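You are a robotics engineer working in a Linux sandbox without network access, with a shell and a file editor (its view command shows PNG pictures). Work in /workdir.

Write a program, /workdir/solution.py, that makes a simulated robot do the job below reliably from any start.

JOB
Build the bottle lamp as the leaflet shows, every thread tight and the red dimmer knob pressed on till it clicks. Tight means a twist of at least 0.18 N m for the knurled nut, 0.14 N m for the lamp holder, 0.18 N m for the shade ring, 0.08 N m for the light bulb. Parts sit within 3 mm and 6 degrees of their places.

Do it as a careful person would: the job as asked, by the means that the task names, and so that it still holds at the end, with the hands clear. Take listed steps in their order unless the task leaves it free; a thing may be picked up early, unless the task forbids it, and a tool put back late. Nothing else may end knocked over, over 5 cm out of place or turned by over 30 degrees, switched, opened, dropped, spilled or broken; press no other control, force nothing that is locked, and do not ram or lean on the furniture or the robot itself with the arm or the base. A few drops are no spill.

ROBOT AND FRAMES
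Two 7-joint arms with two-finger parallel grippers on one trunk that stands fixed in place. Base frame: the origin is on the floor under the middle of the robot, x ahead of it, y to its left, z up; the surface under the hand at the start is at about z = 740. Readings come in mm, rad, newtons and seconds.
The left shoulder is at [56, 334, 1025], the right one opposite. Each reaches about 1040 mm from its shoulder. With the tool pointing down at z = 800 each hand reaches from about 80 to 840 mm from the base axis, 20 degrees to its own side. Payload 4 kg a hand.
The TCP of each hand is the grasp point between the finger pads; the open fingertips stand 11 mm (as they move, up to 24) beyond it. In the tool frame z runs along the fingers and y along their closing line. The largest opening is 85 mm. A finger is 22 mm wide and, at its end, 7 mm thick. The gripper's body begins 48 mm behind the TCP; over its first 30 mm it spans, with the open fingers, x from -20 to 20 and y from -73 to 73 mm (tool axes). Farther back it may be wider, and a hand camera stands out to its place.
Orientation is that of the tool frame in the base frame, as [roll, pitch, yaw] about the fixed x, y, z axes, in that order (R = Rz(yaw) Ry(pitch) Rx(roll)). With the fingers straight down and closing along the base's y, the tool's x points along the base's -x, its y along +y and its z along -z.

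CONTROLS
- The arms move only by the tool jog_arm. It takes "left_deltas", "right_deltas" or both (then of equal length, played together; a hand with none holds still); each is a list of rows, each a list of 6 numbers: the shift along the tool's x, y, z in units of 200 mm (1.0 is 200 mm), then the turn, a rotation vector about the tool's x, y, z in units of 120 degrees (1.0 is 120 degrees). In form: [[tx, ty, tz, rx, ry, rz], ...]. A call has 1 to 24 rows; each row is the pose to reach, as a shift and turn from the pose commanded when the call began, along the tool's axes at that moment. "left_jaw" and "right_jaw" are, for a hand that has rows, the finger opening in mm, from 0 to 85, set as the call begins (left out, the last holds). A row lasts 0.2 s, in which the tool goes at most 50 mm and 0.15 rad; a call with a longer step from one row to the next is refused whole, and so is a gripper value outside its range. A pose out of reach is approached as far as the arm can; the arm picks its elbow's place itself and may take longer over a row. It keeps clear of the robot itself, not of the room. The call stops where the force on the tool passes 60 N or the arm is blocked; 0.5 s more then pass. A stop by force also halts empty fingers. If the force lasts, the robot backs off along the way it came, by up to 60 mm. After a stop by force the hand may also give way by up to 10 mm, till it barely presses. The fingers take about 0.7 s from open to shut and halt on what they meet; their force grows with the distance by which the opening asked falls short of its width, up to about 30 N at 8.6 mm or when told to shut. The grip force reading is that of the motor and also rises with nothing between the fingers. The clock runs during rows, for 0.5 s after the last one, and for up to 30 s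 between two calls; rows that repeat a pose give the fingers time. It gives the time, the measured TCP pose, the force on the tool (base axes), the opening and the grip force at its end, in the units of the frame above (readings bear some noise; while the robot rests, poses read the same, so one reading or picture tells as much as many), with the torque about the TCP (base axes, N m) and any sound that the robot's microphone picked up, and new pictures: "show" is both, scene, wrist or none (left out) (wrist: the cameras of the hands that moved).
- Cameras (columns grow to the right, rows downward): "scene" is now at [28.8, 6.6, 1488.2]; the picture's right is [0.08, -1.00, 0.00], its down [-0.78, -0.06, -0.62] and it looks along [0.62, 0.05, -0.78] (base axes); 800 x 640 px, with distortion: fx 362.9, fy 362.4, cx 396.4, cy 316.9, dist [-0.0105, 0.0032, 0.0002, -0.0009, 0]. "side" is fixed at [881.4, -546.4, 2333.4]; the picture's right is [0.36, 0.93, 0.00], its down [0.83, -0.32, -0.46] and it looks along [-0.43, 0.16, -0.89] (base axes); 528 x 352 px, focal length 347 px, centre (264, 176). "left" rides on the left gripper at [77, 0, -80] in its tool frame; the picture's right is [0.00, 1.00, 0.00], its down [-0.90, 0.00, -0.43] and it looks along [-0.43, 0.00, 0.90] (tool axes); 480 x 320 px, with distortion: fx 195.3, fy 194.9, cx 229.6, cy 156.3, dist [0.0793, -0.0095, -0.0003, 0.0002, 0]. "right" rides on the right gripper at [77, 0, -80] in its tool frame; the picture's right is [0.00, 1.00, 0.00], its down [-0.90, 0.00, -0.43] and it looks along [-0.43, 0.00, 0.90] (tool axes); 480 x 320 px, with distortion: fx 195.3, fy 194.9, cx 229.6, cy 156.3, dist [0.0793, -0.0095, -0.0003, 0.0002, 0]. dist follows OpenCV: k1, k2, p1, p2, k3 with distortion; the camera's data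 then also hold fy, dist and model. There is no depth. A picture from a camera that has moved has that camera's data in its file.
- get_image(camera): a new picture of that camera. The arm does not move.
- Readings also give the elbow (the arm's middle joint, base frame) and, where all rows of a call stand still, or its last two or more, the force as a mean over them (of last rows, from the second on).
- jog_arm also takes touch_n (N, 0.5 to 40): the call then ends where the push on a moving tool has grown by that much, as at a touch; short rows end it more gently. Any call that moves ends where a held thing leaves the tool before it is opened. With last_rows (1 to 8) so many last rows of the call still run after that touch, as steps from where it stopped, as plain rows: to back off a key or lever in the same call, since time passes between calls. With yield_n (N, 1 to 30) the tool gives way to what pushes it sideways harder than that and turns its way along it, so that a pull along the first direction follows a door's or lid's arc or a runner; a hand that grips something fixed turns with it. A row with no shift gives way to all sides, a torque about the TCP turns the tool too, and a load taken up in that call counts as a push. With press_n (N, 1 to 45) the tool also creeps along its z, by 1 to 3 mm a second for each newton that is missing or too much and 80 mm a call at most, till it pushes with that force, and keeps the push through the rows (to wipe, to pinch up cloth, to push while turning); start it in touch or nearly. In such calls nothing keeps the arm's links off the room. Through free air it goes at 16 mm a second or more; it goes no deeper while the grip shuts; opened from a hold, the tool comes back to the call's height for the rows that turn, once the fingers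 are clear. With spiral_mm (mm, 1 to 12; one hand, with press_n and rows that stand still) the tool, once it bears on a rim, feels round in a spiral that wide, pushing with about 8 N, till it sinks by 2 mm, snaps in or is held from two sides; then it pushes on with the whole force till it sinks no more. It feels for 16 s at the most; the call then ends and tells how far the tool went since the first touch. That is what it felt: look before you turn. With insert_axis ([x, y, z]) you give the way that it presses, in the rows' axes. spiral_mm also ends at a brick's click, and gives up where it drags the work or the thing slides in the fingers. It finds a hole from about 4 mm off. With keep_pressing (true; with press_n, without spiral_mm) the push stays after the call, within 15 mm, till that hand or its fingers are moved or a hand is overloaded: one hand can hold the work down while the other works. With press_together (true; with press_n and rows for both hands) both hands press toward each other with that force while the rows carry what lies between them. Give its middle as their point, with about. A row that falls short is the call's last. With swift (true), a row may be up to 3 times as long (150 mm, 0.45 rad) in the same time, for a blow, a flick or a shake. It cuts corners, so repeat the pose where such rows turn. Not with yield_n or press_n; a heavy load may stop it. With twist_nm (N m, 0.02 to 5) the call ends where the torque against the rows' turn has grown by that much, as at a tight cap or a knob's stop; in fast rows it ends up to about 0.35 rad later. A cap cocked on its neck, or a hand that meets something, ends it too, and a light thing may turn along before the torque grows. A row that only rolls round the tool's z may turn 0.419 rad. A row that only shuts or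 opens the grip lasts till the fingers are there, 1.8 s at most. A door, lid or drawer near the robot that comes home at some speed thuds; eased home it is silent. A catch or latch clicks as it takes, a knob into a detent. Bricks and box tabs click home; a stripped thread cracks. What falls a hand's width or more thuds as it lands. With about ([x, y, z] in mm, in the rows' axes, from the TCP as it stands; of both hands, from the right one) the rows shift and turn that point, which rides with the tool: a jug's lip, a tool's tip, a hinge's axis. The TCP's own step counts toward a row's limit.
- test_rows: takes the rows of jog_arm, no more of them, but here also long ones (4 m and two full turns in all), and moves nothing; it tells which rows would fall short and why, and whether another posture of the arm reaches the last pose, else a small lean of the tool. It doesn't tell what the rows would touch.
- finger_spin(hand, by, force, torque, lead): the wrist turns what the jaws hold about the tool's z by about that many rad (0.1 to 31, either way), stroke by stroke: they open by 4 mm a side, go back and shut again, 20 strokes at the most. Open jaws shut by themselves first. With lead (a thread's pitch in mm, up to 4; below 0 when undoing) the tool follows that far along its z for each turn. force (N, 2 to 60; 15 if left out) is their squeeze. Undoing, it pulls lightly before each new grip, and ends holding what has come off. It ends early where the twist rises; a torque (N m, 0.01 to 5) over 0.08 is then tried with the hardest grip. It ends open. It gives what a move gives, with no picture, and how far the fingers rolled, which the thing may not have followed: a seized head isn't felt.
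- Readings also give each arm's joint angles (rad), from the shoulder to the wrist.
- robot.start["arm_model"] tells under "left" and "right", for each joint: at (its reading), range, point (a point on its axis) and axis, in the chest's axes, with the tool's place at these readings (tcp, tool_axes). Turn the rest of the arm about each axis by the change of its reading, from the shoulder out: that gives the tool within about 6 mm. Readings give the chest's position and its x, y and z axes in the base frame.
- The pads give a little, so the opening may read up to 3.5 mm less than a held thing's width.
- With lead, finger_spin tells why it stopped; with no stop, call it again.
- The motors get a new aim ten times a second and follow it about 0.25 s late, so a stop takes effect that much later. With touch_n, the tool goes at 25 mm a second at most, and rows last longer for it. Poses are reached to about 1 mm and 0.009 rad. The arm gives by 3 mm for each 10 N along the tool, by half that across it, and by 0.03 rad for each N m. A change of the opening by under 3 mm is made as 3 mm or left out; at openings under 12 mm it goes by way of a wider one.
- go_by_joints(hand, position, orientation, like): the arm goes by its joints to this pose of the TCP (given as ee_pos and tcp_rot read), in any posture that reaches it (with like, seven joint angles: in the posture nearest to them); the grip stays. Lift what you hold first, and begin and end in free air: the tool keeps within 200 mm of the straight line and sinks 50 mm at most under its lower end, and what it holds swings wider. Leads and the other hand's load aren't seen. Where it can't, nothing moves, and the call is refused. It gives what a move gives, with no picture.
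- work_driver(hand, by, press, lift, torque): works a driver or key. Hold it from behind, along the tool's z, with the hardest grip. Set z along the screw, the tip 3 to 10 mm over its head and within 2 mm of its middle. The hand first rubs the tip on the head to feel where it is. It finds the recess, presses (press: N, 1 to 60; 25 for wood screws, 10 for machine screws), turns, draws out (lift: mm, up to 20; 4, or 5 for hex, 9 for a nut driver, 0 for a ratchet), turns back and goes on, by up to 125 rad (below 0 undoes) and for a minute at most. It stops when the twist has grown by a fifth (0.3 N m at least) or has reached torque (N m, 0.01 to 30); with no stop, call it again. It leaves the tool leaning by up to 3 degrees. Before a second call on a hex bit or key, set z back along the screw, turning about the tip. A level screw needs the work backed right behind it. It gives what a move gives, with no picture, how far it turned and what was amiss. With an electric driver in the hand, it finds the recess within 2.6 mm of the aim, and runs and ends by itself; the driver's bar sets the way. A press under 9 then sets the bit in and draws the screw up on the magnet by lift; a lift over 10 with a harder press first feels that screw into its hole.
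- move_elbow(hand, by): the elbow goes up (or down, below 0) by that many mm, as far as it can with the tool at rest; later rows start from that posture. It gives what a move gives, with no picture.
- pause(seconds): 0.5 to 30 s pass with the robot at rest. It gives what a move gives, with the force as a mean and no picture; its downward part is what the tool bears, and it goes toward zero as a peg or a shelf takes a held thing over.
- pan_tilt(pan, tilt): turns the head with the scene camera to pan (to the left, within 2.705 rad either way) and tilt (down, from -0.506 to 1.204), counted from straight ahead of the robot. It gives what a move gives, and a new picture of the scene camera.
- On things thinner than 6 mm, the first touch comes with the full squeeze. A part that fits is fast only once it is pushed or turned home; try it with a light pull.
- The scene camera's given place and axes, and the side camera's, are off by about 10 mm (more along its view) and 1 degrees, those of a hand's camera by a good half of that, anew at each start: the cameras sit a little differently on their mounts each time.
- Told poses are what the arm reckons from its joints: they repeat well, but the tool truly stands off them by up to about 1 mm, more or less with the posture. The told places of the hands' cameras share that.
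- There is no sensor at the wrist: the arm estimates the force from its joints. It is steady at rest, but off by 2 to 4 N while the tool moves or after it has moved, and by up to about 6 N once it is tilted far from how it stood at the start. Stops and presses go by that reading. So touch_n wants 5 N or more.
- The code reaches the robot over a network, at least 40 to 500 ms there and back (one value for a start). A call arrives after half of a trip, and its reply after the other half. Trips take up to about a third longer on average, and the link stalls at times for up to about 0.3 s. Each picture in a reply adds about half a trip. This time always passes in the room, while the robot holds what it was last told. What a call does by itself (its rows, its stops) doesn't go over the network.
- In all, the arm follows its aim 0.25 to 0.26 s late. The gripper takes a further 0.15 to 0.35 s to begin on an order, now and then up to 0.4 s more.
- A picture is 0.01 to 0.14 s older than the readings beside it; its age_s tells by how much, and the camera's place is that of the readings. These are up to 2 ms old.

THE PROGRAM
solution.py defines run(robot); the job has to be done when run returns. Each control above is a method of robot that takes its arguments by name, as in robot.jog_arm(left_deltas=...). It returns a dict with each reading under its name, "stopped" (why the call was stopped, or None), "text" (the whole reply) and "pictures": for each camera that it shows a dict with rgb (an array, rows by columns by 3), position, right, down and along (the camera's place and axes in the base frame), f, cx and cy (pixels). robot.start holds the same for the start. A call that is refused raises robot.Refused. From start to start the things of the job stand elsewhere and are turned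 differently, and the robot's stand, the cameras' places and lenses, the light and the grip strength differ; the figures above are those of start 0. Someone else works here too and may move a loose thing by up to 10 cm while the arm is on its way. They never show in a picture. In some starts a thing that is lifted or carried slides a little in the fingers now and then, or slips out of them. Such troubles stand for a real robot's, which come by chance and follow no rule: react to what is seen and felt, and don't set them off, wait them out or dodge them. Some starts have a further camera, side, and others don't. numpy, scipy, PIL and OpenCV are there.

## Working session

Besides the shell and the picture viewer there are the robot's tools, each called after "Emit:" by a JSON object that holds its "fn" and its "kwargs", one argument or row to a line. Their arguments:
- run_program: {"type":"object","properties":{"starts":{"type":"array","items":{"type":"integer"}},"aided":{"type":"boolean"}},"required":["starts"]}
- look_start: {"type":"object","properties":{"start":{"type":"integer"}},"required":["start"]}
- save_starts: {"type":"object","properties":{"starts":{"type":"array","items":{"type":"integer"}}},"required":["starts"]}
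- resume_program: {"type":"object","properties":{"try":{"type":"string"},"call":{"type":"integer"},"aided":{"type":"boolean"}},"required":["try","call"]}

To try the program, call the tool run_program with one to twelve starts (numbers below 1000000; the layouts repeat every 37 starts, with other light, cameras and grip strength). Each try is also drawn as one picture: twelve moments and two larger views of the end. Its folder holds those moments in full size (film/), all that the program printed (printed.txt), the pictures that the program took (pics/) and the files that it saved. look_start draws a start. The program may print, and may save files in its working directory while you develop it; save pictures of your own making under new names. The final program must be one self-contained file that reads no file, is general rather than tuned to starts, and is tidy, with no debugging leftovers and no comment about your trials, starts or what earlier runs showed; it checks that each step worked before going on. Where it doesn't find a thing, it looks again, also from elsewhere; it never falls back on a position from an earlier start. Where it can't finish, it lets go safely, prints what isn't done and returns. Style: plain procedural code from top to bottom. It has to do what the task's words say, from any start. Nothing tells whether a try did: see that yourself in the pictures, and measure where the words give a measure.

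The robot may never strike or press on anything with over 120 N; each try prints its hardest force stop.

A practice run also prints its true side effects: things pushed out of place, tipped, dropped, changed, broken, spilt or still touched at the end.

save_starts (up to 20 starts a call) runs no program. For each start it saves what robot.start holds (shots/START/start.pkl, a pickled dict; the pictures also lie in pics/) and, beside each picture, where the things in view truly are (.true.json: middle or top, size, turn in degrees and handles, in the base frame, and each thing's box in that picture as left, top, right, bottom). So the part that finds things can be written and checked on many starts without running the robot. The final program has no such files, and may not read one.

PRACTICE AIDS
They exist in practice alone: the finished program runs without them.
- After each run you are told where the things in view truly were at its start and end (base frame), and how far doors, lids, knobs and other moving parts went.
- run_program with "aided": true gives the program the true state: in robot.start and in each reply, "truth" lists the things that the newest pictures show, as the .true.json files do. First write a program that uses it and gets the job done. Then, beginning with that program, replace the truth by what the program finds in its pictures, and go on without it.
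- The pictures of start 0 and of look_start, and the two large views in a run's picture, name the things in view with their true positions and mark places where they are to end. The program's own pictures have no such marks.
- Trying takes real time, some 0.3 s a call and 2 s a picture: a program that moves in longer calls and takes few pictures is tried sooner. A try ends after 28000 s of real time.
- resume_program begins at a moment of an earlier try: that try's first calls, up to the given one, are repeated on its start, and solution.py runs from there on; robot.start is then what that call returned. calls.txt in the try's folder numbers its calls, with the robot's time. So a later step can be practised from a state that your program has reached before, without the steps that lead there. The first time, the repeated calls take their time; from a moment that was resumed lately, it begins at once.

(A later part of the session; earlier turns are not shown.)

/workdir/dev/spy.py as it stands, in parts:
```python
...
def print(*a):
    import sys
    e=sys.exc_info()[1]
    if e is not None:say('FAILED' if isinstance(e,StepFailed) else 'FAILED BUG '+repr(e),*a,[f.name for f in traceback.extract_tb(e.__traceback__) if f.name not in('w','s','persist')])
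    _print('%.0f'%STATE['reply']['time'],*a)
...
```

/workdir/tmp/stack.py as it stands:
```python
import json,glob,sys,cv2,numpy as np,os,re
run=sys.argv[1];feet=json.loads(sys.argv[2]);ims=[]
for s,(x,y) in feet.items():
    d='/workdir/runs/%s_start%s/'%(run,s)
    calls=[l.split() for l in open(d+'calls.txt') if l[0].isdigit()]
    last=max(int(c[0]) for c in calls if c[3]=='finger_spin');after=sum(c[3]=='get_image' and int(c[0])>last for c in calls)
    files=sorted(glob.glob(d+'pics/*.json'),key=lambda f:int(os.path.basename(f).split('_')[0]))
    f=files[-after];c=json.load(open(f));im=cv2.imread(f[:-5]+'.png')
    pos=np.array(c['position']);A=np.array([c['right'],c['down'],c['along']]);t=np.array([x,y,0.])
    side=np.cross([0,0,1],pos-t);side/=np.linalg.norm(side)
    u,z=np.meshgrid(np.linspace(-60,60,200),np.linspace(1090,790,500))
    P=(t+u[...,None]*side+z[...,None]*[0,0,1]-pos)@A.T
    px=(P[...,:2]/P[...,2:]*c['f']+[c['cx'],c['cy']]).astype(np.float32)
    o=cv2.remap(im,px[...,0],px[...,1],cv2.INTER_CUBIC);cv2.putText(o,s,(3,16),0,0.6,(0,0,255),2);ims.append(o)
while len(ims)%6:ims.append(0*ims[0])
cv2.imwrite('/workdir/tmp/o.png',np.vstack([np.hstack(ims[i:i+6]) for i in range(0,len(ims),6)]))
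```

Emit:
{"fn": "run_program", "kwargs": {
  "starts": [225,226,229,230,231,232,237,243,246,247,250,253]
}}

```text
start 225: the program ran to its end; ended at 1476 s after 494 calls; force stops 0; side effects: none; picture: runs/037_start225/film.png
truly, at the start (base frame, mm): lamp foot middle [519.0, 106.0, 863.0], turned -4.0 degrees; brass foot cup middle [431.0, 254.0, 755.0], turned -59.0 degrees; drilled bottle middle [572.0, 232.0, 809.0], turned -90.0 degrees; twine collar middle [534.0, 324.0, 756.0], turned 89.0 degrees; brass neck cap middle [316.0, 268.0, 755.0], turned -3.0 degrees; yellow wooden bead middle [360.0, 384.0, 760.0], turned -163.0 degrees; white spacer middle [559.0, 406.0, 754.0], turned 12.0 degrees; green wooden bead middle [411.0, 465.0, 758.0], turned 138.0 degrees; shade carrier middle [351.0, -295.0, 755.0], turned -128.0 degrees; lamp shade middle [616.0, -213.0, 807.0], turned -8.0 degrees; knurled nut middle [532.0, 485.0, 754.0], turned -85.0 degrees; lamp holder middle [362.0, -114.0, 768.0], turned 160.0 degrees; shade ring middle [646.0, -7.0, 754.0], turned -74.0 degrees; light bulb middle [398.0, -32.0, 765.0], turned 69.0 degrees; dimmer knob middle [635.0, 75.0, 757.0], turned -135.0 degrees; lamp project board middle [472.0, 72.0, 752.0], turned -90.0 degrees
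truly, at the end (base frame, mm): lamp foot middle [520.0, 106.0, 863.0], turned -4.0 degrees; brass foot cup middle [520.0, 107.0, 783.0], turned 10.0 degrees; drilled bottle middle [520.0, 106.0, 842.0], turned -67.0 degrees; twine collar middle [521.0, 106.0, 881.0], turned 66.0 degrees; brass neck cap middle [520.0, 106.0, 900.0], turned 2.0 degrees; yellow wooden bead middle [520.0, 106.0, 918.0], turned -60.0 degrees; white spacer middle [520.0, 106.0, 934.0], turned 4.0 degrees; green wooden bead middle [519.0, 106.0, 948.0], turned -67.0 degrees; shade carrier middle [519.0, 106.0, 999.0], turned 78.0 degrees; lamp shade middle [521.0, 105.0, 1053.0], turned 173.0 degrees; knurled nut middle [520.0, 106.0, 962.0], turned 51.0 degrees; lamp holder middle [520.0, 106.0, 996.0], turned 94.0 degrees; shade ring middle [520.0, 106.0, 1007.0], turned 2.0 degrees; light bulb middle [520.0, 106.0, 1037.0], turned -102.0 degrees; dimmer knob middle [516.0, 54.0, 785.0], turned -94.0 degrees; checked tea towel middle [661.0, -511.0, 761.0], its own corners [[788.0, -500.0, 742.0], [668.0, -440.0, 742.0], [607.0, -571.0, 741.0], [648.0, -572.0, 742.0]], 17% lying open
green bead: it is no longer where it was
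The lamp is built.

start 226: the program ran to its end; ended at 1522 s after 521 calls; force stops 0; side effects: none; picture: runs/037_start226/film.png
truly, at the start (base frame, mm): lamp foot middle [630.0, -23.0, 863.0], turned 134.0 degrees; brass foot cup middle [581.0, 146.0, 755.0], turned -77.0 degrees; drilled bottle middle [672.0, 132.0, 809.0], turned -90.0 degrees; twine collar middle [432.0, 234.0, 756.0], turned 82.0 degrees; brass neck cap middle [564.0, 370.0, 755.0], turned 11.0 degrees; yellow wooden bead middle [415.0, 178.0, 760.0], turned -130.0 degrees; white spacer middle [579.0, 226.0, 754.0], turned -59.0 degrees; green wooden bead middle [465.0, 336.0, 758.0], turned -85.0 degrees; shade carrier middle [497.0, -434.0, 755.0], turned -17.0 degrees; lamp shade middle [715.0, -408.0, 806.0], turned -170.0 degrees; knurled nut middle [656.0, 287.0, 754.0], turned -71.0 degrees; lamp holder middle [440.0, -106.0, 768.0], turned 72.0 degrees; shade ring middle [396.0, -239.0, 753.0], turned 118.0 degrees; light bulb middle [683.0, -218.0, 765.0], turned -172.0 degrees; dimmer knob middle [578.0, -191.0, 757.0], turned -40.0 degrees; lamp project board middle [572.0, -28.0, 752.0], turned -90.0 degrees
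truly, at the end (base frame, mm): lamp foot middle [537.0, 15.0, 863.0], turned 143.0 degrees; brass foot cup middle [536.0, 15.0, 783.0], turned -98.0 degrees; drilled bottle middle [536.0, 14.0, 842.0], turned -112.0 degrees; twine collar middle [536.0, 14.0, 881.0], turned 67.0 degrees; brass neck cap middle [536.0, 14.0, 900.0], turned 156.0 degrees; yellow wooden bead middle [537.0, 15.0, 918.0], turned -123.0 degrees; white spacer middle [536.0, 14.0, 934.0], turned 143.0 degrees; green wooden bead middle [536.0, 14.0, 948.0], turned 53.0 degrees; shade carrier middle [537.0, 15.0, 999.0], turned 141.0 degrees; lamp shade middle [538.0, 15.0, 1053.0], turned -125.0 degrees; knurled nut middle [537.0, 15.0, 962.0], turned -99.0 degrees; lamp holder middle [537.0, 15.0, 996.0], turned -58.0 degrees; shade ring middle [537.0, 15.0, 1007.0], turned 47.0 degrees; light bulb middle [537.0, 15.0, 1037.0], turned -58.0 degrees; dimmer knob middle [568.0, 56.0, 785.0], turned -29.0 degrees
holder: it does not sit right on the lamp
The lamp is built.

start 229: the program ran to its end; ended at 1361 s after 492 calls; force stops 0; side effects: none; picture: runs/037_start229/film.png
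truly, at the start (base frame, mm): lamp foot middle [497.0, 76.0, 863.0], turned -122.0 degrees; brass foot cup middle [559.0, 351.0, 755.0], turned -91.0 degrees; drilled bottle middle [662.0, 310.0, 809.0], turned 46.0 degrees; twine collar middle [659.0, 435.0, 756.0], turned 87.0 degrees; brass neck cap middle [472.0, 349.0, 755.0], turned -58.0 degrees; yellow wooden bead middle [546.0, 441.0, 760.0], turned 79.0 degrees; white spacer middle [529.0, 213.0, 754.0], turned 3.0 degrees; green wooden bead middle [451.0, 209.0, 758.0], turned 157.0 degrees; shade carrier middle [486.0, -282.0, 755.0], turned 126.0 degrees; lamp shade middle [699.0, -279.0, 807.0], turned 45.0 degrees; knurled nut middle [410.0, 333.0, 754.0], turned -12.0 degrees; lamp holder middle [443.0, -87.0, 768.0], turned 8.0 degrees; shade ring middle [747.0, -135.0, 754.0], turned 129.0 degrees; light bulb middle [542.0, -76.0, 783.0], turned -89.0 degrees; dimmer knob middle [604.0, -52.0, 757.0], turned 91.0 degrees; lamp project board middle [569.0, 75.0, 752.0], turned -89.0 degrees
truly, at the end (base frame, mm): lamp foot middle [495.0, 78.0, 863.0], turned -121.0 degrees; brass foot cup middle [495.0, 79.0, 783.0], turned -60.0 degrees; drilled bottle middle [496.0, 78.0, 842.0], turned 16.0 degrees; twine collar middle [496.0, 78.0, 881.0], turned 45.0 degrees; brass neck cap middle [496.0, 77.0, 900.0], turned 92.0 degrees; yellow wooden bead middle [496.0, 78.0, 918.0], turned -132.0 degrees; shade carrier middle [496.0, 79.0, 999.0], turned 56.0 degrees; lamp shade middle [496.0, 79.0, 1053.0], turned 149.0 degrees; lamp holder middle [495.0, 78.0, 996.0], turned -72.0 degrees; shade ring middle [495.0, 78.0, 1007.0], turned -119.0 degrees; light bulb middle [495.0, 78.0, 1037.0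], turned -152.0 degrees; dimmer knob middle [451.0, 105.0, 785.0], turned 104.0 degrees
The lamp is built.

start 230: the program ran to its end; ended at 1371 s after 481 calls; force stops 0; side effects: none; picture: runs/037_start230/film.png
truly, at the start (base frame, mm): lamp foot middle [562.0, -13.0, 863.0], turned -83.0 degrees; brass foot cup middle [402.0, 315.0, 755.0], turned 151.0 degrees; drilled bottle middle [579.0, 317.0, 809.0], turned -44.0 degrees; twine collar middle [620.0, 236.0, 756.0], turned 95.0 degrees; brass neck cap middle [459.0, 164.0, 755.0], turned -42.0 degrees; yellow wooden bead middle [476.0, 316.0, 760.0], turned -108.0 degrees; white spacer middle [458.0, 103.0, 754.0], turned -95.0 degrees; green wooden bead middle [511.0, 143.0, 758.0], turned -176.0 degrees; shade carrier middle [417.0, -384.0, 755.0], turned -177.0 degrees; lamp shade middle [641.0, -407.0, 807.0], turned -123.0 degrees; knurled nut middle [404.0, 120.0, 754.0], turned 67.0 degrees; lamp holder middle [409.0, -110.0, 768.0], turned 38.0 degrees; shade ring middle [403.0, -192.0, 755.0], turned -152.0 degrees; light bulb middle [676.0, -38.0, 765.0], turned 107.0 degrees; dimmer knob middle [643.0, -263.0, 757.0], turned -128.0 degrees; lamp project board middle [522.0, -78.0, 752.0], turned -90.0 degrees
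truly, at the end (base frame, mm): lamp foot middle [562.0, -13.0, 863.0], turned -83.0 degrees; brass foot cup middle [563.0, -14.0, 783.0], turned -128.0 degrees; drilled bottle middle [563.0, -13.0, 842.0], turned -68.0 degrees; twine collar middle [564.0, -14.0, 881.0], turned -133.0 degrees; brass neck cap middle [563.0, -13.0, 900.0], turned 159.0 degrees; yellow wooden bead middle [563.0, -14.0, 918.0], turned 80.0 degrees; white spacer middle [562.0, -14.0, 934.0], turned -59.0 degrees; green wooden bead middle [562.0, -13.0, 948.0], turned -155.0 degrees; shade carrier middle [563.0, -13.0, 999.0], turned 91.0 degrees; lamp shade middle [563.0, -14.0, 1053.0], turned 6.0 degrees; knurled nut middle [562.0, -13.0, 962.0], turned 103.0 degrees; lamp holder middle [562.0, -13.0, 996.0], turned -89.0 degrees; shade ring middle [562.0, -13.0, 1007.0], turned 100.0 degrees; light bulb middle [562.0, -13.0, 1037.0], turned -112.0 degrees; dimmer knob middle [511.0, -19.0, 785.0], turned 43.0 degrees; painted t-shirt middle [690.0, 507.0, 772.0], its own corners (two of the hem, then the upper outer ends) [[611.0, 502.0, 741.0], [683.0, 511.0, 741.0], [739.0, 408.0, 741.0], [635.0, 583.0, 741.0]], the middle of its top edge [774.0, 484.0, 745.0], 21% lying open
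nut: it is no longer where it was
The lamp is built.

start 231: the program ran to its end; ended at 1531 s after 572 calls; force stops 0; side effects: none; picture: runs/037_start231/film.png
truly, at the start (base frame, mm): lamp foot middle [569.0, 125.0, 863.0], turned -171.0 degrees; brass foot cup middle [577.0, 467.0, 755.0], turned -88.0 degrees; drilled bottle middle [668.0, 334.0, 809.0], turned -13.0 degrees; twine collar middle [584.0, 397.0, 756.0], turned 110.0 degrees; brass neck cap middle [585.0, 341.0, 755.0], turned -90.0 degrees; yellow wooden bead middle [426.0, 369.0, 760.0], turned -127.0 degrees; white spacer middle [672.0, 457.0, 754.0], turned -53.0 degrees; green wooden bead middle [536.0, 539.0, 758.0], turned 8.0 degrees; shade carrier middle [453.0, -160.0, 755.0], turned -72.0 degrees; lamp shade middle [673.0, -201.0, 807.0], turned -66.0 degrees; knurled nut middle [410.0, 427.0, 754.0], turned 82.0 degrees; lamp holder middle [392.0, -41.0, 761.0], turned 41.0 degrees; shade ring middle [421.0, 212.0, 755.0], turned 178.0 degrees; light bulb middle [707.0, 155.0, 765.0], turned 114.0 degrees; dimmer knob middle [719.0, -15.0, 757.0], turned -7.0 degrees; lamp project board middle [572.0, 122.0, 752.0], turned -90.0 degrees
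truly, at the end (base frame, mm): lamp foot middle [570.0, 123.0, 863.0], turned -170.0 degrees; brass foot cup middle [569.0, 122.0, 783.0], turned -109.0 degrees; drilled bottle middle [570.0, 123.0, 842.0], turned -34.0 degrees; twine collar middle [571.0, 123.0, 881.0], turned 56.0 degrees; brass neck cap middle [570.0, 123.0, 900.0], turned -96.0 degrees; yellow wooden bead middle [570.0, 122.0, 918.0], turned 33.0 degrees; white spacer middle [570.0, 122.0, 934.0], turned -15.0 degrees; green wooden bead middle [570.0, 122.0, 948.0], turned 128.0 degrees; shade carrier middle [570.0, 122.0, 999.0], turned 105.0 degrees; lamp shade middle [570.0, 122.0, 1053.0], turned -80.0 degrees; knurled nut middle [570.0, 123.0, 962.0], turned -158.0 degrees; lamp holder middle [570.0, 123.0, 996.0], turned 54.0 degrees; shade ring middle [570.0, 123.0, 1007.0], turned -72.0 degrees; light bulb middle [570.0, 123.0, 1037.0], turned -85.0 degrees; dimmer knob middle [561.0, 174.0, 785.0], turned -44.0 degrees
yellow bead: it is no longer where it was
bulb: it does not go down to its seat
The lamp is built.

start 232: the program ran to its end; ended at 1399 s after 484 calls; force stops 0; side effects: none; picture: runs/037_start232/film.png
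truly, at the start (base frame, mm): lamp foot middle [442.0, -28.0, 863.0], turned -90.0 degrees; brass foot cup middle [376.0, 383.0, 755.0], turned -137.0 degrees; drilled bottle middle [390.0, 116.0, 809.0], turned -12.0 degrees; twine collar middle [509.0, 160.0, 756.0], turned -19.0 degrees; brass neck cap middle [463.0, 247.0, 755.0], turned -178.0 degrees; yellow wooden bead middle [257.0, 248.0, 760.0], turned -56.0 degrees; white spacer middle [278.0, 185.0, 754.0], turned -66.0 degrees; green wooden bead middle [259.0, 122.0, 758.0], turned 107.0 degrees; shade carrier middle [288.0, -409.0, 755.0], turned -90.0 degrees; lamp shade middle [464.0, -361.0, 807.0], turned 107.0 degrees; knurled nut middle [398.0, 288.0, 754.0], turned -94.0 degrees; lamp holder middle [314.0, -93.0, 768.0], turned -71.0 degrees; shade ring middle [598.0, -85.0, 753.0], turned 157.0 degrees; light bulb middle [451.0, -168.0, 765.0], turned 118.0 degrees; dimmer knob middle [394.0, -143.0, 757.0], turned -179.0 degrees; lamp leaflet middle [785.0, 188.0, 873.0], turned -85.0 degrees
truly, at the end (base frame, mm): lamp foot middle [441.0, -28.0, 863.0], turned -90.0 degrees; brass foot cup middle [442.0, -29.0, 783.0], turned -167.0 degrees; drilled bottle middle [441.0, -29.0, 842.0], turned -12.0 degrees; twine collar middle [441.0, -29.0, 881.0], turned 138.0 degrees; brass neck cap middle [441.0, -29.0, 900.0], turned 152.0 degrees; shade carrier middle [441.0, -28.0, 999.0], turned 177.0 degrees; lamp shade middle [442.0, -29.0, 1053.0], turned -90.0 degrees; lamp holder middle [441.0, -28.0, 996.0], turned -86.0 degrees; shade ring middle [441.0, -28.0, 1007.0], turned 147.0 degrees; light bulb middle [441.0, -28.0, 1037.0], turned -97.0 degrees; dimmer knob middle [389.0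, -28.0, 785.0], turned -160.0 degrees; painted t-shirt middle [590.0, 557.0, 772.0], its own corners (two of the hem, then the upper outer ends) [[511.0, 552.0, 741.0], [583.0, 561.0, 741.0], [639.0, 458.0, 741.0], [535.0, 633.0, 741.0]], the middle of its top edge [674.0, 534.0, 745.0], 21% lying open; checked tea towel middle [611.0, -611.0, 761.0], its own corners [[739.0, -599.0, 742.0], [618.0, -539.0, 742.0], [557.0, -671.0, 741.0], [598.0, -672.0, 742.0]], 17% lying open
The lamp is built.

start 237: the program ran to its end; ended at 1389 s after 514 calls; force stops 0; side effects: none; picture: runs/037_start237/film.png
truly, at the start (base frame, mm): lamp foot middle [599.0, 136.0, 863.0], turned -30.0 degrees; brass foot cup middle [558.0, 530.0, 755.0], turned -114.0 degrees; drilled bottle middle [722.0, 484.0, 809.0], turned 167.0 degrees; twine collar middle [711.0, 289.0, 756.0], turned 30.0 degrees; brass neck cap middle [663.0, 348.0, 755.0], turned 104.0 degrees; yellow wooden bead middle [483.0, 379.0, 760.0], turned -73.0 degrees; white spacer middle [531.0, 437.0, 754.0], turned 123.0 degrees; green wooden bead middle [597.0, 460.0, 758.0], turned -45.0 degrees; shade carrier middle [535.0, -271.0, 755.0], turned -73.0 degrees; lamp shade middle [721.0, -292.0, 807.0], turned -167.0 degrees; knurled nut middle [658.0, 487.0, 754.0], turned 77.0 degrees; lamp holder middle [494.0, -94.0, 768.0], turned 132.0 degrees; shade ring middle [732.0, -114.0, 755.0], turned -1.0 degrees; light bulb middle [797.0, -64.0, 763.0], turned 49.0 degrees; dimmer knob middle [562.0, -5.0, 757.0], turned -161.0 degrees; lamp project board middle [622.0, 122.0, 752.0], turned -90.0 degrees
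truly, at the end (base frame, mm): lamp foot middle [600.0, 136.0, 863.0], turned -30.0 degrees; brass foot cup middle [599.0, 136.0, 783.0], turned -131.0 degrees; drilled bottle middle [600.0, 135.0, 842.0], turned 120.0 degrees; twine collar middle [600.0, 135.0, 881.0], turned -168.0 degrees; brass neck cap middle [600.0, 135.0, 900.0], turned 75.0 degrees; yellow wooden bead middle [599.0, 135.0, 918.0], turned -143.0 degrees; shade carrier middle [600.0, 136.0, 999.0], turned -122.0 degrees; lamp shade middle [601.0, 136.0, 1053.0], turned -31.0 degrees; lamp holder middle [600.0, 136.0, 996.0], turned 43.0 degrees; light bulb middle [600.0, 136.0, 1037.0], turned -86.0 degrees; dimmer knob middle [573.0, 91.0, 785.0], turned 169.0 degrees
The lamp is built.

start 243: the program ran to its end; ended at 1397 s after 511 calls; force stops 0; side effects: none; picture: runs/037_start243/film.png
truly, at the start (base frame, mm): lamp foot middle [633.0, -42.0, 863.0], turned 162.0 degrees; brass foot cup middle [635.0, 161.0, 755.0], turned 178.0 degrees; drilled bottle middle [663.0, 339.0, 809.0], turned 147.0 degrees; twine collar middle [528.0, 310.0, 756.0], turned -123.0 degrees; brass neck cap middle [491.0, 241.0, 755.0], turned -124.0 degrees; yellow wooden bead middle [567.0, 180.0, 760.0], turned -22.0 degrees; white spacer middle [565.0, 227.0, 754.0], turned -104.0 degrees; green wooden bead middle [501.0, 190.0, 758.0], turned 6.0 degrees; shade carrier middle [493.0, -352.0, 755.0], turned -122.0 degrees; lamp shade middle [689.0, -431.0, 807.0], turned -38.0 degrees; knurled nut middle [466.0, 330.0, 754.0], turned 78.0 degrees; lamp holder middle [682.0, -270.0, 768.0], turned -27.0 degrees; shade ring middle [496.0, -66.0, 755.0], turned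 -97.0 degrees; light bulb middle [682.0, -169.0, 765.0], turned -25.0 degrees; dimmer knob middle [777.0, -65.0, 757.0], turned -113.0 degrees; lamp project board middle [622.0, -28.0, 752.0], turned -90.0 degrees
truly, at the end (base frame, mm): lamp foot middle [550.0, 35.0, 863.0], turned 173.0 degrees; brass foot cup middle [549.0, 35.0, 783.0], turned -173.0 degrees; drilled bottle middle [549.0, 35.0, 842.0], turned 141.0 degrees; twine collar middle [549.0, 35.0, 881.0], turned -129.0 degrees; brass neck cap middle [550.0, 36.0, 900.0], turned 20.0 degrees; yellow wooden bead middle [549.0, 35.0, 918.0], turned 1.0 degrees; white spacer middle [549.0, 36.0, 934.0], turned -95.0 degrees; green wooden bead middle [550.0, 35.0, 948.0], turned 13.0 degrees; shade carrier middle [550.0, 35.0, 999.0], turned 84.0 degrees; lamp shade middle [550.0, 36.0, 1053.0], turned -97.0 degrees; knurled nut middle [550.0, 35.0, 962.0], turned 81.0 degrees; lamp holder middle [550.0, 35.0, 996.0], turned 82.0 degrees; shade ring middle [550.0, 35.0, 1007.0], turned -114.0 degrees; light bulb middle [550.0, 35.0, 1037.0], turned -107.0 degrees; dimmer knob middle [556.0, 87.0, 785.0], turned 162.0 degrees
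holder: it does not sit right on the lamp
The lamp is built.

start 246: the program ran to its end; ended at 1335 s after 466 calls; force stops 0; side effects: none; picture: runs/037_start246/film.png
truly, at the start (base frame, mm): lamp foot middle [467.0, 46.0, 863.0], turned -87.0 degrees; brass foot cup middle [357.0, 388.0, 755.0], turned -89.0 degrees; drilled bottle middle [486.0, 164.0, 809.0], turned 2.0 degrees; twine collar middle [516.0, 281.0, 756.0], turned -156.0 degrees; brass neck cap middle [275.0, 313.0, 755.0], turned -72.0 degrees; yellow wooden bead middle [400.0, 255.0, 760.0], turned -61.0 degrees; white spacer middle [500.0, 233.0, 754.0], turned 171.0 degrees; green wooden bead middle [280.0, 262.0, 758.0], turned -78.0 degrees; shade carrier middle [316.0, -274.0, 755.0], turned -36.0 degrees; lamp shade middle [564.0, -394.0, 805.0], turned -29.0 degrees; knurled nut middle [254.0, 191.0, 754.0], turned -116.0 degrees; lamp holder middle [264.0, 95.0, 768.0], turned -115.0 degrees; shade ring middle [472.0, -192.0, 755.0], turned -157.0 degrees; light bulb middle [578.0, -97.0, 763.0], turned 14.0 degrees; dimmer knob middle [463.0, -97.0, 757.0], turned -55.0 degrees; lamp project board middle [419.0, 10.0, 752.0], turned -91.0 degrees
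truly, at the end (base frame, mm): lamp foot middle [467.0, 46.0, 863.0], turned -87.0 degrees; brass foot cup middle [468.0, 47.0, 783.0], turned -55.0 degrees; drilled bottle middle [468.0, 47.0, 842.0], turned 3.0 degrees; twine collar middle [469.0, 47.0, 881.0], turned -176.0 degrees; brass neck cap middle [468.0, 47.0, 900.0], turned -69.0 degrees; yellow wooden bead middle [468.0, 47.0, 918.0], turned -58.0 degrees; white spacer middle [468.0, 47.0, 934.0], turned 128.0 degrees; green wooden bead middle [468.0, 47.0, 948.0], turned -76.0 degrees; shade carrier middle [468.0, 46.0, 999.0], turned -179.0 degrees; lamp shade middle [468.0, 45.0, 1053.0], turned -86.0 degrees; knurled nut middle [467.0, 46.0, 962.0], turned -178.0 degrees; lamp holder middle [467.0, 46.0, 996.0], turned -71.0 degrees; shade ring middle [467.0, 46.0, 1007.0], turned -39.0 degrees; light bulb middle [467.0, 46.0, 1037.0], turned -77.0 degrees; dimmer knob middle [416.0, 44.0, 785.0], turned 112.0 degrees; painted t-shirt middle [590.0, 606.0, 772.0], its own corners (two of the hem, then the upper outer ends) [[511.0, 602.0, 741.0], [583.0, 610.0, 741.0], [639.0, 508.0, 741.0], [535.0, 683.0, 741.0]], the middle of its top edge [674.0, 584.0, 745.0], 21% lying open
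The lamp is built.

start 247: the program ran to its end; ended at 1497 s after 517 calls; force stops 0; side effects: none; picture: runs/037_start247/film.png
truly, at the start (base frame, mm): lamp foot middle [610.0, 105.0, 863.0], turned -74.0 degrees; brass foot cup middle [572.0, 282.0, 755.0], turned -90.0 degrees; drilled bottle middle [664.0, 478.0, 809.0], turned 148.0 degrees; twine collar middle [481.0, 317.0, 756.0], turned 131.0 degrees; brass neck cap middle [615.0, 363.0, 755.0], turned -92.0 degrees; yellow wooden bead middle [495.0, 440.0, 760.0], turned -56.0 degrees; white spacer middle [421.0, 403.0, 754.0], turned 135.0 degrees; green wooden bead middle [530.0, 522.0, 758.0], turned -164.0 degrees; shade carrier middle [456.0, -280.0, 755.0], turned -47.0 degrees; lamp shade middle [644.0, -292.0, 807.0], turned 94.0 degrees; knurled nut middle [584.0, 483.0, 754.0], turned 160.0 degrees; lamp holder middle [805.0, 57.0, 759.0], turned -179.0 degrees; shade ring middle [696.0, -144.0, 755.0], turned 156.0 degrees; light bulb middle [640.0, -23.0, 765.0], turned -20.0 degrees; dimmer knob middle [694.0, -48.0, 757.0], turned -23.0 degrees; lamp project board middle [572.0, 122.0, 752.0], turned -90.0 degrees
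truly, at the end (base frame, mm): lamp foot middle [610.0, 105.0, 863.0], turned -74.0 degrees; brass foot cup middle [610.0, 105.0, 783.0], turned -88.0 degrees; drilled bottle middle [610.0, 105.0, 842.0], turned -33.0 degrees; twine collar middle [610.0, 105.0, 881.0], turned -33.0 degrees; brass neck cap middle [610.0, 105.0, 900.0], turned -106.0 degrees; yellow wooden bead middle [610.0, 105.0, 918.0], turned -122.0 degrees; white spacer middle [610.0, 105.0, 934.0], turned -62.0 degrees; green wooden bead middle [610.0, 105.0, 948.0], turned -11.0 degrees; shade carrier middle [610.0, 105.0, 999.0], turned 105.0 degrees; lamp shade middle [610.0, 105.0, 1053.0], turned 103.0 degrees; knurled nut middle [610.0, 105.0, 962.0], turned 175.0 degrees; lamp holder middle [610.0, 105.0, 996.0], turned -82.0 degrees; shade ring middle [610.0, 105.0, 1007.0], turned -86.0 degrees; light bulb middle [610.0, 105.0, 1037.0], turned -86.0 degrees; dimmer knob middle [560.0, 90.0, 785.0], turned -22.0 degrees
nut: it slipped out of the fingers
The lamp is built.

start 250: the program ran to its end; ended at 1582 s after 525 calls; force stops 0; side effects: none; picture: runs/037_start250/film.png
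truly, at the start (base frame, mm): lamp foot middle [598.0, -57.0, 863.0], turned 95.0 degrees; brass foot cup middle [526.0, 85.0, 755.0], turned -90.0 degrees; drilled bottle middle [618.0, 181.0, 809.0], turned 137.0 degrees; twine collar middle [575.0, 322.0, 756.0], turned -33.0 degrees; brass neck cap middle [387.0, 107.0, 755.0], turned 173.0 degrees; yellow wooden bead middle [513.0, 334.0, 760.0], turned 5.0 degrees; white spacer middle [365.0, 255.0, 754.0], turned -1.0 degrees; green wooden bead middle [401.0, 317.0, 758.0], turned 0.0 degrees; shade carrier middle [447.0, -414.0, 755.0], turned -80.0 degrees; lamp shade middle [604.0, -429.0, 807.0], turned -7.0 degrees; knurled nut middle [611.0, 81.0, 754.0], turned 1.0 degrees; lamp holder middle [340.0, -247.0, 765.0], turned -171.0 degrees; shade ring middle [368.0, -129.0, 755.0], turned 176.0 degrees; light bulb middle [689.0, -248.0, 763.0], turned -21.0 degrees; dimmer knob middle [584.0, -203.0, 757.0], turned 116.0 degrees; lamp project board middle [525.0, -75.0, 752.0], turned -90.0 degrees
truly, at the end (base frame, mm): lamp foot middle [599.0, -57.0, 863.0], turned 95.0 degrees; brass foot cup middle [600.0, -58.0, 783.0], turned -10.0 degrees; drilled bottle middle [599.0, -58.0, 842.0], turned 140.0 degrees; twine collar middle [599.0, -58.0, 881.0], turned 150.0 degrees; brass neck cap middle [599.0, -58.0, 900.0], turned 147.0 degrees; yellow wooden bead middle [599.0, -58.0, 918.0], turned 159.0 degrees; white spacer middle [599.0, -57.0, 934.0], turned -26.0 degrees; green wooden bead middle [599.0, -57.0, 948.0], turned 60.0 degrees; shade carrier middle [599.0, -58.0, 999.0], turned -85.0 degrees; lamp shade middle [599.0, -59.0, 1053.0], turned 95.0 degrees; knurled nut middle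 [599.0, -57.0, 962.0], turned -116.0 degrees; lamp holder middle [599.0, -57.0, 996.0], turned 54.0 degrees; shade ring middle [599.0, -57.0, 1007.0], turned -123.0 degrees; light bulb middle [599.0, -57.0, 1037.0], turned -96.0 degrees; dimmer knob middle [651.0, -53.0, 785.0], turned -58.0 degrees; painted t-shirt middle [690.0, 507.0, 772.0], its own corners (two of the hem, then the upper outer ends) [[611.0, 502.0, 741.0], [683.0, 511.0, 741.0], [739.0, 408.0, 741.0], [635.0, 583.0, 741.0]], the middle of its top edge [774.0, 484.0, 745.0], 21% lying open
shade: it is no longer where it was
The lamp is built.

start 253: the program ran to its end; ended at 1510 s after 510 calls; force stops 0; side effects: none; picture: runs/037_start253/film.png
truly, at the start (base frame, mm): lamp foot middle [667.0, 25.0, 863.0], turned -110.0 degrees; brass foot cup middle [626.0, 173.0, 755.0], turned -75.0 degrees; drilled bottle middle [410.0, 203.0, 809.0], turned 91.0 degrees; twine collar middle [480.0, 244.0, 756.0], turned -82.0 degrees; brass neck cap middle [537.0, 436.0, 755.0], turned -100.0 degrees; yellow wooden bead middle [433.0, 384.0, 760.0], turned -158.0 degrees; white spacer middle [493.0, 311.0, 754.0], turned -7.0 degrees; green wooden bead middle [490.0, 381.0, 758.0], turned -173.0 degrees; shade carrier middle [449.0, -367.0, 755.0], turned 157.0 degrees; lamp shade middle [644.0, -355.0, 807.0], turned 175.0 degrees; knurled nut middle [502.0, 175.0, 754.0], turned 131.0 degrees; lamp holder middle [436.0, -148.0, 768.0], turned -62.0 degrees; shade ring middle [404.0, 39.0, 755.0], turned -156.0 degrees; light bulb middle [633.0, -157.0, 765.0], turned 135.0 degrees; dimmer knob middle [739.0, -130.0, 757.0], turned -179.0 degrees; lamp project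 board middle [572.0, 22.0, 752.0], turned -90.0 degrees
truly, at the end (base frame, mm): lamp foot middle [550.0, 38.0, 863.0], turned -139.0 degrees; brass foot cup middle [550.0, 39.0, 783.0], turned -62.0 degrees; drilled bottle middle [551.0, 37.0, 842.0], turned 119.0 degrees; twine collar middle [551.0, 37.0, 881.0], turned 87.0 degrees; brass neck cap middle [551.0, 38.0, 900.0], turned -117.0 degrees; yellow wooden bead middle [551.0, 37.0, 918.0], turned -41.0 degrees; white spacer middle [551.0, 38.0, 934.0], turned 140.0 degrees; green wooden bead middle [551.0, 37.0, 948.0], turned 155.0 degrees; shade carrier middle [550.0, 38.0, 999.0], turned -48.0 degrees; lamp shade middle [551.0, 37.0, 1053.0], turned -47.0 degrees; knurled nut middle [550.0, 38.0, 962.0], turned -159.0 degrees; lamp holder middle [550.0, 38.0, 996.0], turned -92.0 degrees; shade ring middle [550.0, 38.0, 1007.0], turned 58.0 degrees; light bulb middle [550.0, 38.0, 1037.0], turned -102.0 degrees; dimmer knob middle [516.0, 77.0, 785.0], turned 131.0 degrees
The lamp is built.
```

```bash
cd /workdir && export OMP_NUM_THREADS=1 OPENBLAS_NUM_THREADS=1; python3 tmp/stack.py 037 '{"229":[495,78],"232":[441,-28],"237":[600,136],"231":[570,123],"226":[537,15],"243":[550,35]}'; cp tmp/o.png tmp/o1.png; ls runs/037_start231/pics | grep png | tail -32 | tr '\n' ' '; cat runs/037_start231/pics/$(ls runs/037_start231/pics | grep json | tail -1) | head -c 600
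```

```text
388_right.png 393_left.png 408_left.png 414_right.png 417_right.png 428_right.png 437_right.png 443_left.png 447_left.png 457_left.png 465_left.png 468_left.png 482_left.png 486_left.png 489_left.png 499_right.png 505_left.png 516_right.png 521_left.png 533_right.png 538_left.png 552_left.png 559_right.png 570_left.png 575_right.png 585_right.png 590_left.png 604_left.png 610_right.png 612_right.png 620_right.png 628_right.png {"position": [559.2, 102.7, 1348.3], "right": [0.8673, -0.4977, -0.0038], "down": [-0.4966, -0.8645, -0.077], "along": [0.0351, 0.0687, -0.9971], "f": 195.3, "cx": 229.6, "cy": 156.3, "fy": 194.9, "dist": [0.0793, -0.0095, -0.0003, 0.0002, 0], "model": "radial", "age_s": 0.039}
```

View /workdir/tmp/o1.png

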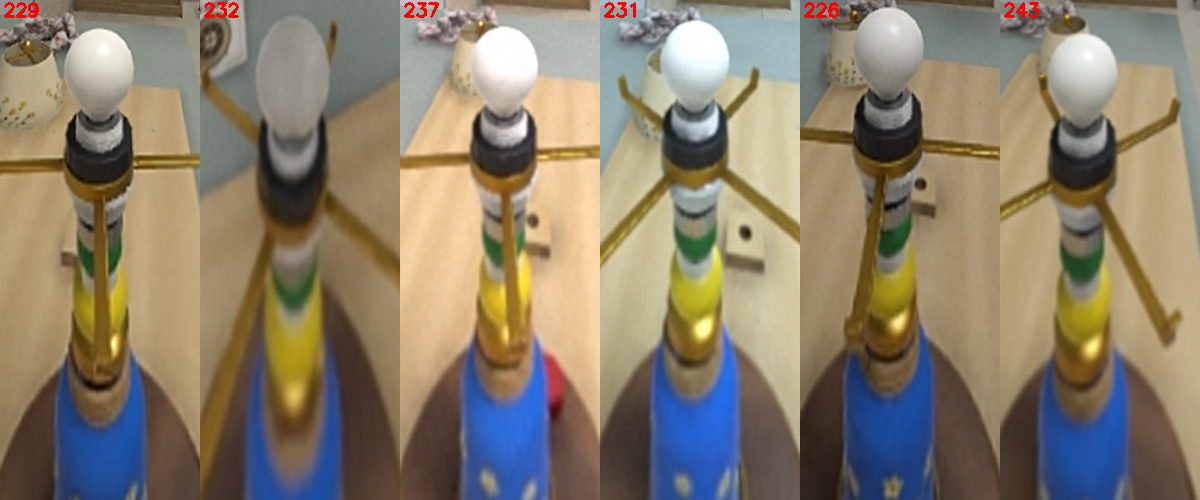

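```bash
cd /workdir && python3 - <<'E'
import cv2,numpy as np,glob
ks=[486,489,499,505,516,521,533,538,552,559,570,575,585,590,604]
ims=[]
for k in ks:
    f=glob.glob('runs/037_start231/pics/%d_*.png'%k)[0];im=cv2.resize(cv2.imread(f),(330,220),interpolation=cv2.INTER_AREA);cv2.putText(im,f.split('/')[-1][:-4],(3,14),0,0.5,(0,0,255),1);ims.append(im)
cv2.imwrite('tmp/o.png',np.vstack([np.hstack(ims[k:k+5]) for k in range(0,15,5)]))
E
awk '$2>1080' runs/037_start231/calls.txt | awk '{printf "%s:%s%s ",$1,int($2),substr($4,1,1)}' | cut -c1-1500
```

```text
422:1090f 423:1123f 424:1147f 425:1148j 426:1149j 427:1151j 428:1153j 429:1153g 430:1157j 431:1158m 432:1160j 433:1160g 434:1164j 435:1165j 436:1165g 437:1166j 438:1167j 439:1169j 440:1171j 441:1172j 442:1175j 443:1176j 444:1180j 445:1182j 446:1182g 447:1186j 448:1187j 449:1190j 450:1192j 451:1192g 452:1195j 453:1196j 454:1197j 455:1198j 456:1209j 457:1210j 458:1213j 459:1215j 460:1219j 461:1221j 462:1221g 463:1225j 464:1226j 465:1229j 466:1231j 467:1231g 468:1233j 469:1233j 470:1235j 471:1236j 472:1246j 473:1247j 474:1250j 475:1251j 476:1255j 477:1256j 478:1256g 479:1260j 480:1262j 481:1264j 482:1266j 483:1266g 484:1268j 485:1269j 486:1271j 487:1272j 488:1289j 489:1290j 490:1292j 491:1294j 492:1295j 493:1298j 494:1300j 495:1301j 496:1302j 497:1302g 498:1306j 499:1309j 500:1311j 501:1314j 502:1316j 503:1316g 504:1318j 505:1319j 506:1321j 507:1323j 508:1324j 509:1327j 510:1329j 511:1331j 512:1334j 513:1336j 514:1336g 515:1340j 516:1342j 517:1344j 518:1345j 519:1346g 520:1347j 521:1348j 522:1350j 523:1351j 524:1353j 525:1354j 526:1357j 527:1360j 528:1361j 529:1361g 530:1366j 531:1367j 532:1370j 533:1372j 534:1372g 535:1374j 536:1375j 537:1376j 538:1410f 539:1433f 540:1475f 541:1476j 542:1480j 543:1482j 544:1484j 545:1486j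 546:1486g 547:1488m 548:1491j 549:1493j 550:1496j 551:1497j 552:1497g 553:1501j 554:1501g 555:1502j 556:1502j 557:1504j 558:1506j 559:1507j 560:1510j 561:1512j 562:1512g 563:1514j 564:1515j 565:1520j 566:1521j 567:1522j 568:1523j 569:1525j 570:1525g 571:1529j 
```

View /workdir/tmp/o.png

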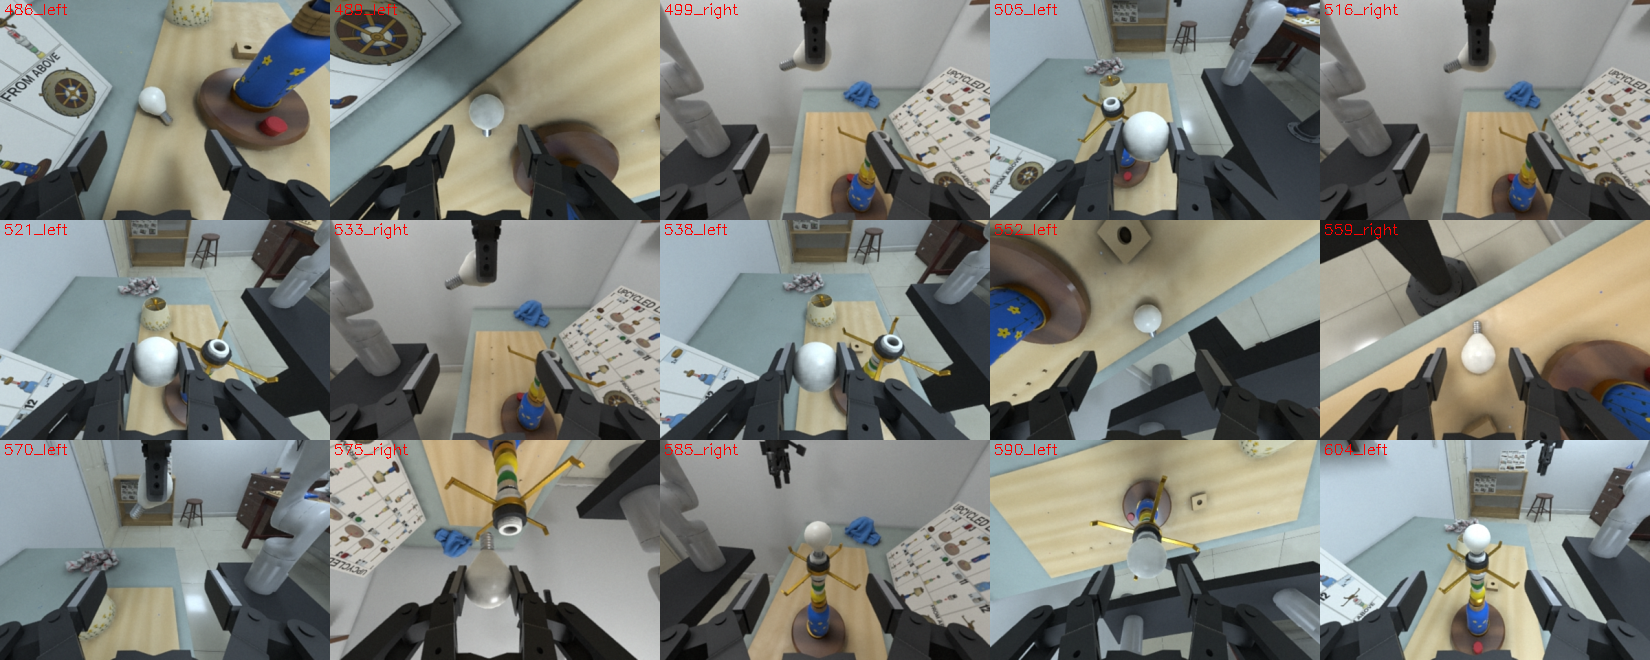

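```bash
cd /workdir && for s in 226 243; do awk '{printf "%s:%s%s ",$1,int($2),substr($4,1,1)}' runs/037_start$s/calls.txt | python3 -c "
import sys,re
t=sys.stdin.read().split();f=[k for k,x in enumerate(t) if x.endswith('f')];g=[k for a,k in zip(f,f[1:]) if k-a>8][0];a=max(k for k in f if k<g)
print(' '.join(t[a:g+1]));print([sum(x.endswith('g') for x in t[:k+1]) for k in range(a,g) if t[k].endswith('g')])"; done; python3 - <<'E'
import cv2,numpy as np,glob
rows=[]
for s in (226,243):
    t=[l.split()[-1] for l in open(f'runs/037_start{s}/calls.txt')]
    f=[k for k,x in enumerate(t) if x=='finger_spin'];g=[k for a,k in zip(f,f[1:]) if k-a>8][0];a=max(k for k in f if k<g)
    idx=[t[:k].count('get_image') for k in range(a,g) if t[k]=='get_image'][1:11]
    fs=sorted(x for x in glob.glob(f'runs/037_start{s}/pics/*.png') if '/000_' not in x);print(len(fs),t.count('get_image'))
    ims=[]
    for i in idx:
        im=cv2.resize(cv2.imread(fs[i]),(330,220),interpolation=cv2.INTER_AREA);cv2.putText(im,'%d '%s+fs[i].split('/')[-1][:-4],(3,14),0,0.5,(0,0,255),1);ims.append(im)
    while len(ims)%5:ims.append(np.zeros_like(ims[0]))
    rows+=[np.hstack(ims[k:k+5]) for k in range(0,len(ims),5)]
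cv2.imwrite('tmp/o.png',np.vstack(rows))
E
```

```text
297:788f 298:790j 299:791j 300:795j 301:797j 302:797g 303:800j 304:800g 305:805j 306:808j 307:810j 308:813j 309:815j 310:816g 311:817j 312:818j 313:821j 314:823j 315:824j 316:827j 317:831j 318:833m 319:836j 320:836g 321:839j 322:840j 323:842j 324:843j 325:845j 326:846j 327:848j 328:848g 329:852j 330:854j 331:857j 332:859j 333:859g 334:862m 335:865j 336:867j 337:867g 338:872j 339:873j 340:874g 341:878j 342:881j 343:883j 344:883g 345:889j 346:892j 347:894j 348:898j 349:900j 350:900g 351:901j 352:905j 353:906j 354:908j 355:910j 356:911g 357:912j 358:913j 359:915j 360:917j 361:918j 362:920j 363:920g 364:925j 365:927j 366:927g 367:928j 368:929j 369:932j 370:965f
[54, 55, 56, 57, 58, 59, 60, 61, 62, 63, 64, 65, 66]
271:668f 272:669j 273:671j 274:674j 275:675j 276:675g 277:678j 278:681m 279:682j 280:682g 281:686j 282:688j 283:690j 284:693j 285:695j 286:695g 287:696j 288:697j 289:700j 290:702j 291:703j 292:706j 293:710j 294:711j 295:712g 296:714j 297:715j 298:717j 299:718j 300:720j 301:721j 302:721g 303:725j 304:728j 305:731j 306:732j 307:733g 308:736j 309:738j 310:738g 311:742j 312:743j 313:743g 314:748j 315:748g 316:752j 317:753j 318:754g 319:757j 320:759j 321:759g 322:762j 323:764j 324:766j 325:766g 326:771j 327:773m 328:775j 329:775g 330:778j 331:780j 332:780g 333:784j 334:787j 335:788j 336:791j 337:793j 338:793g 339:795j 340:796j 341:799j 342:800j 343:802j 344:804j 345:807j 346:809j 347:809g 348:810j 349:811j 350:813j 351:814j 352:815j 353:817m 354:818j 355:818g 356:822j 357:824j 358:827j 359:828j 360:829g 361:830j 362:831j 363:833j 364:866f
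[54, 55, 56, 57, 58, 59, 60, 61, 62, 63, 64, 65, 66, 67, 68, 69, 70, 71]
86 86
91 91
```

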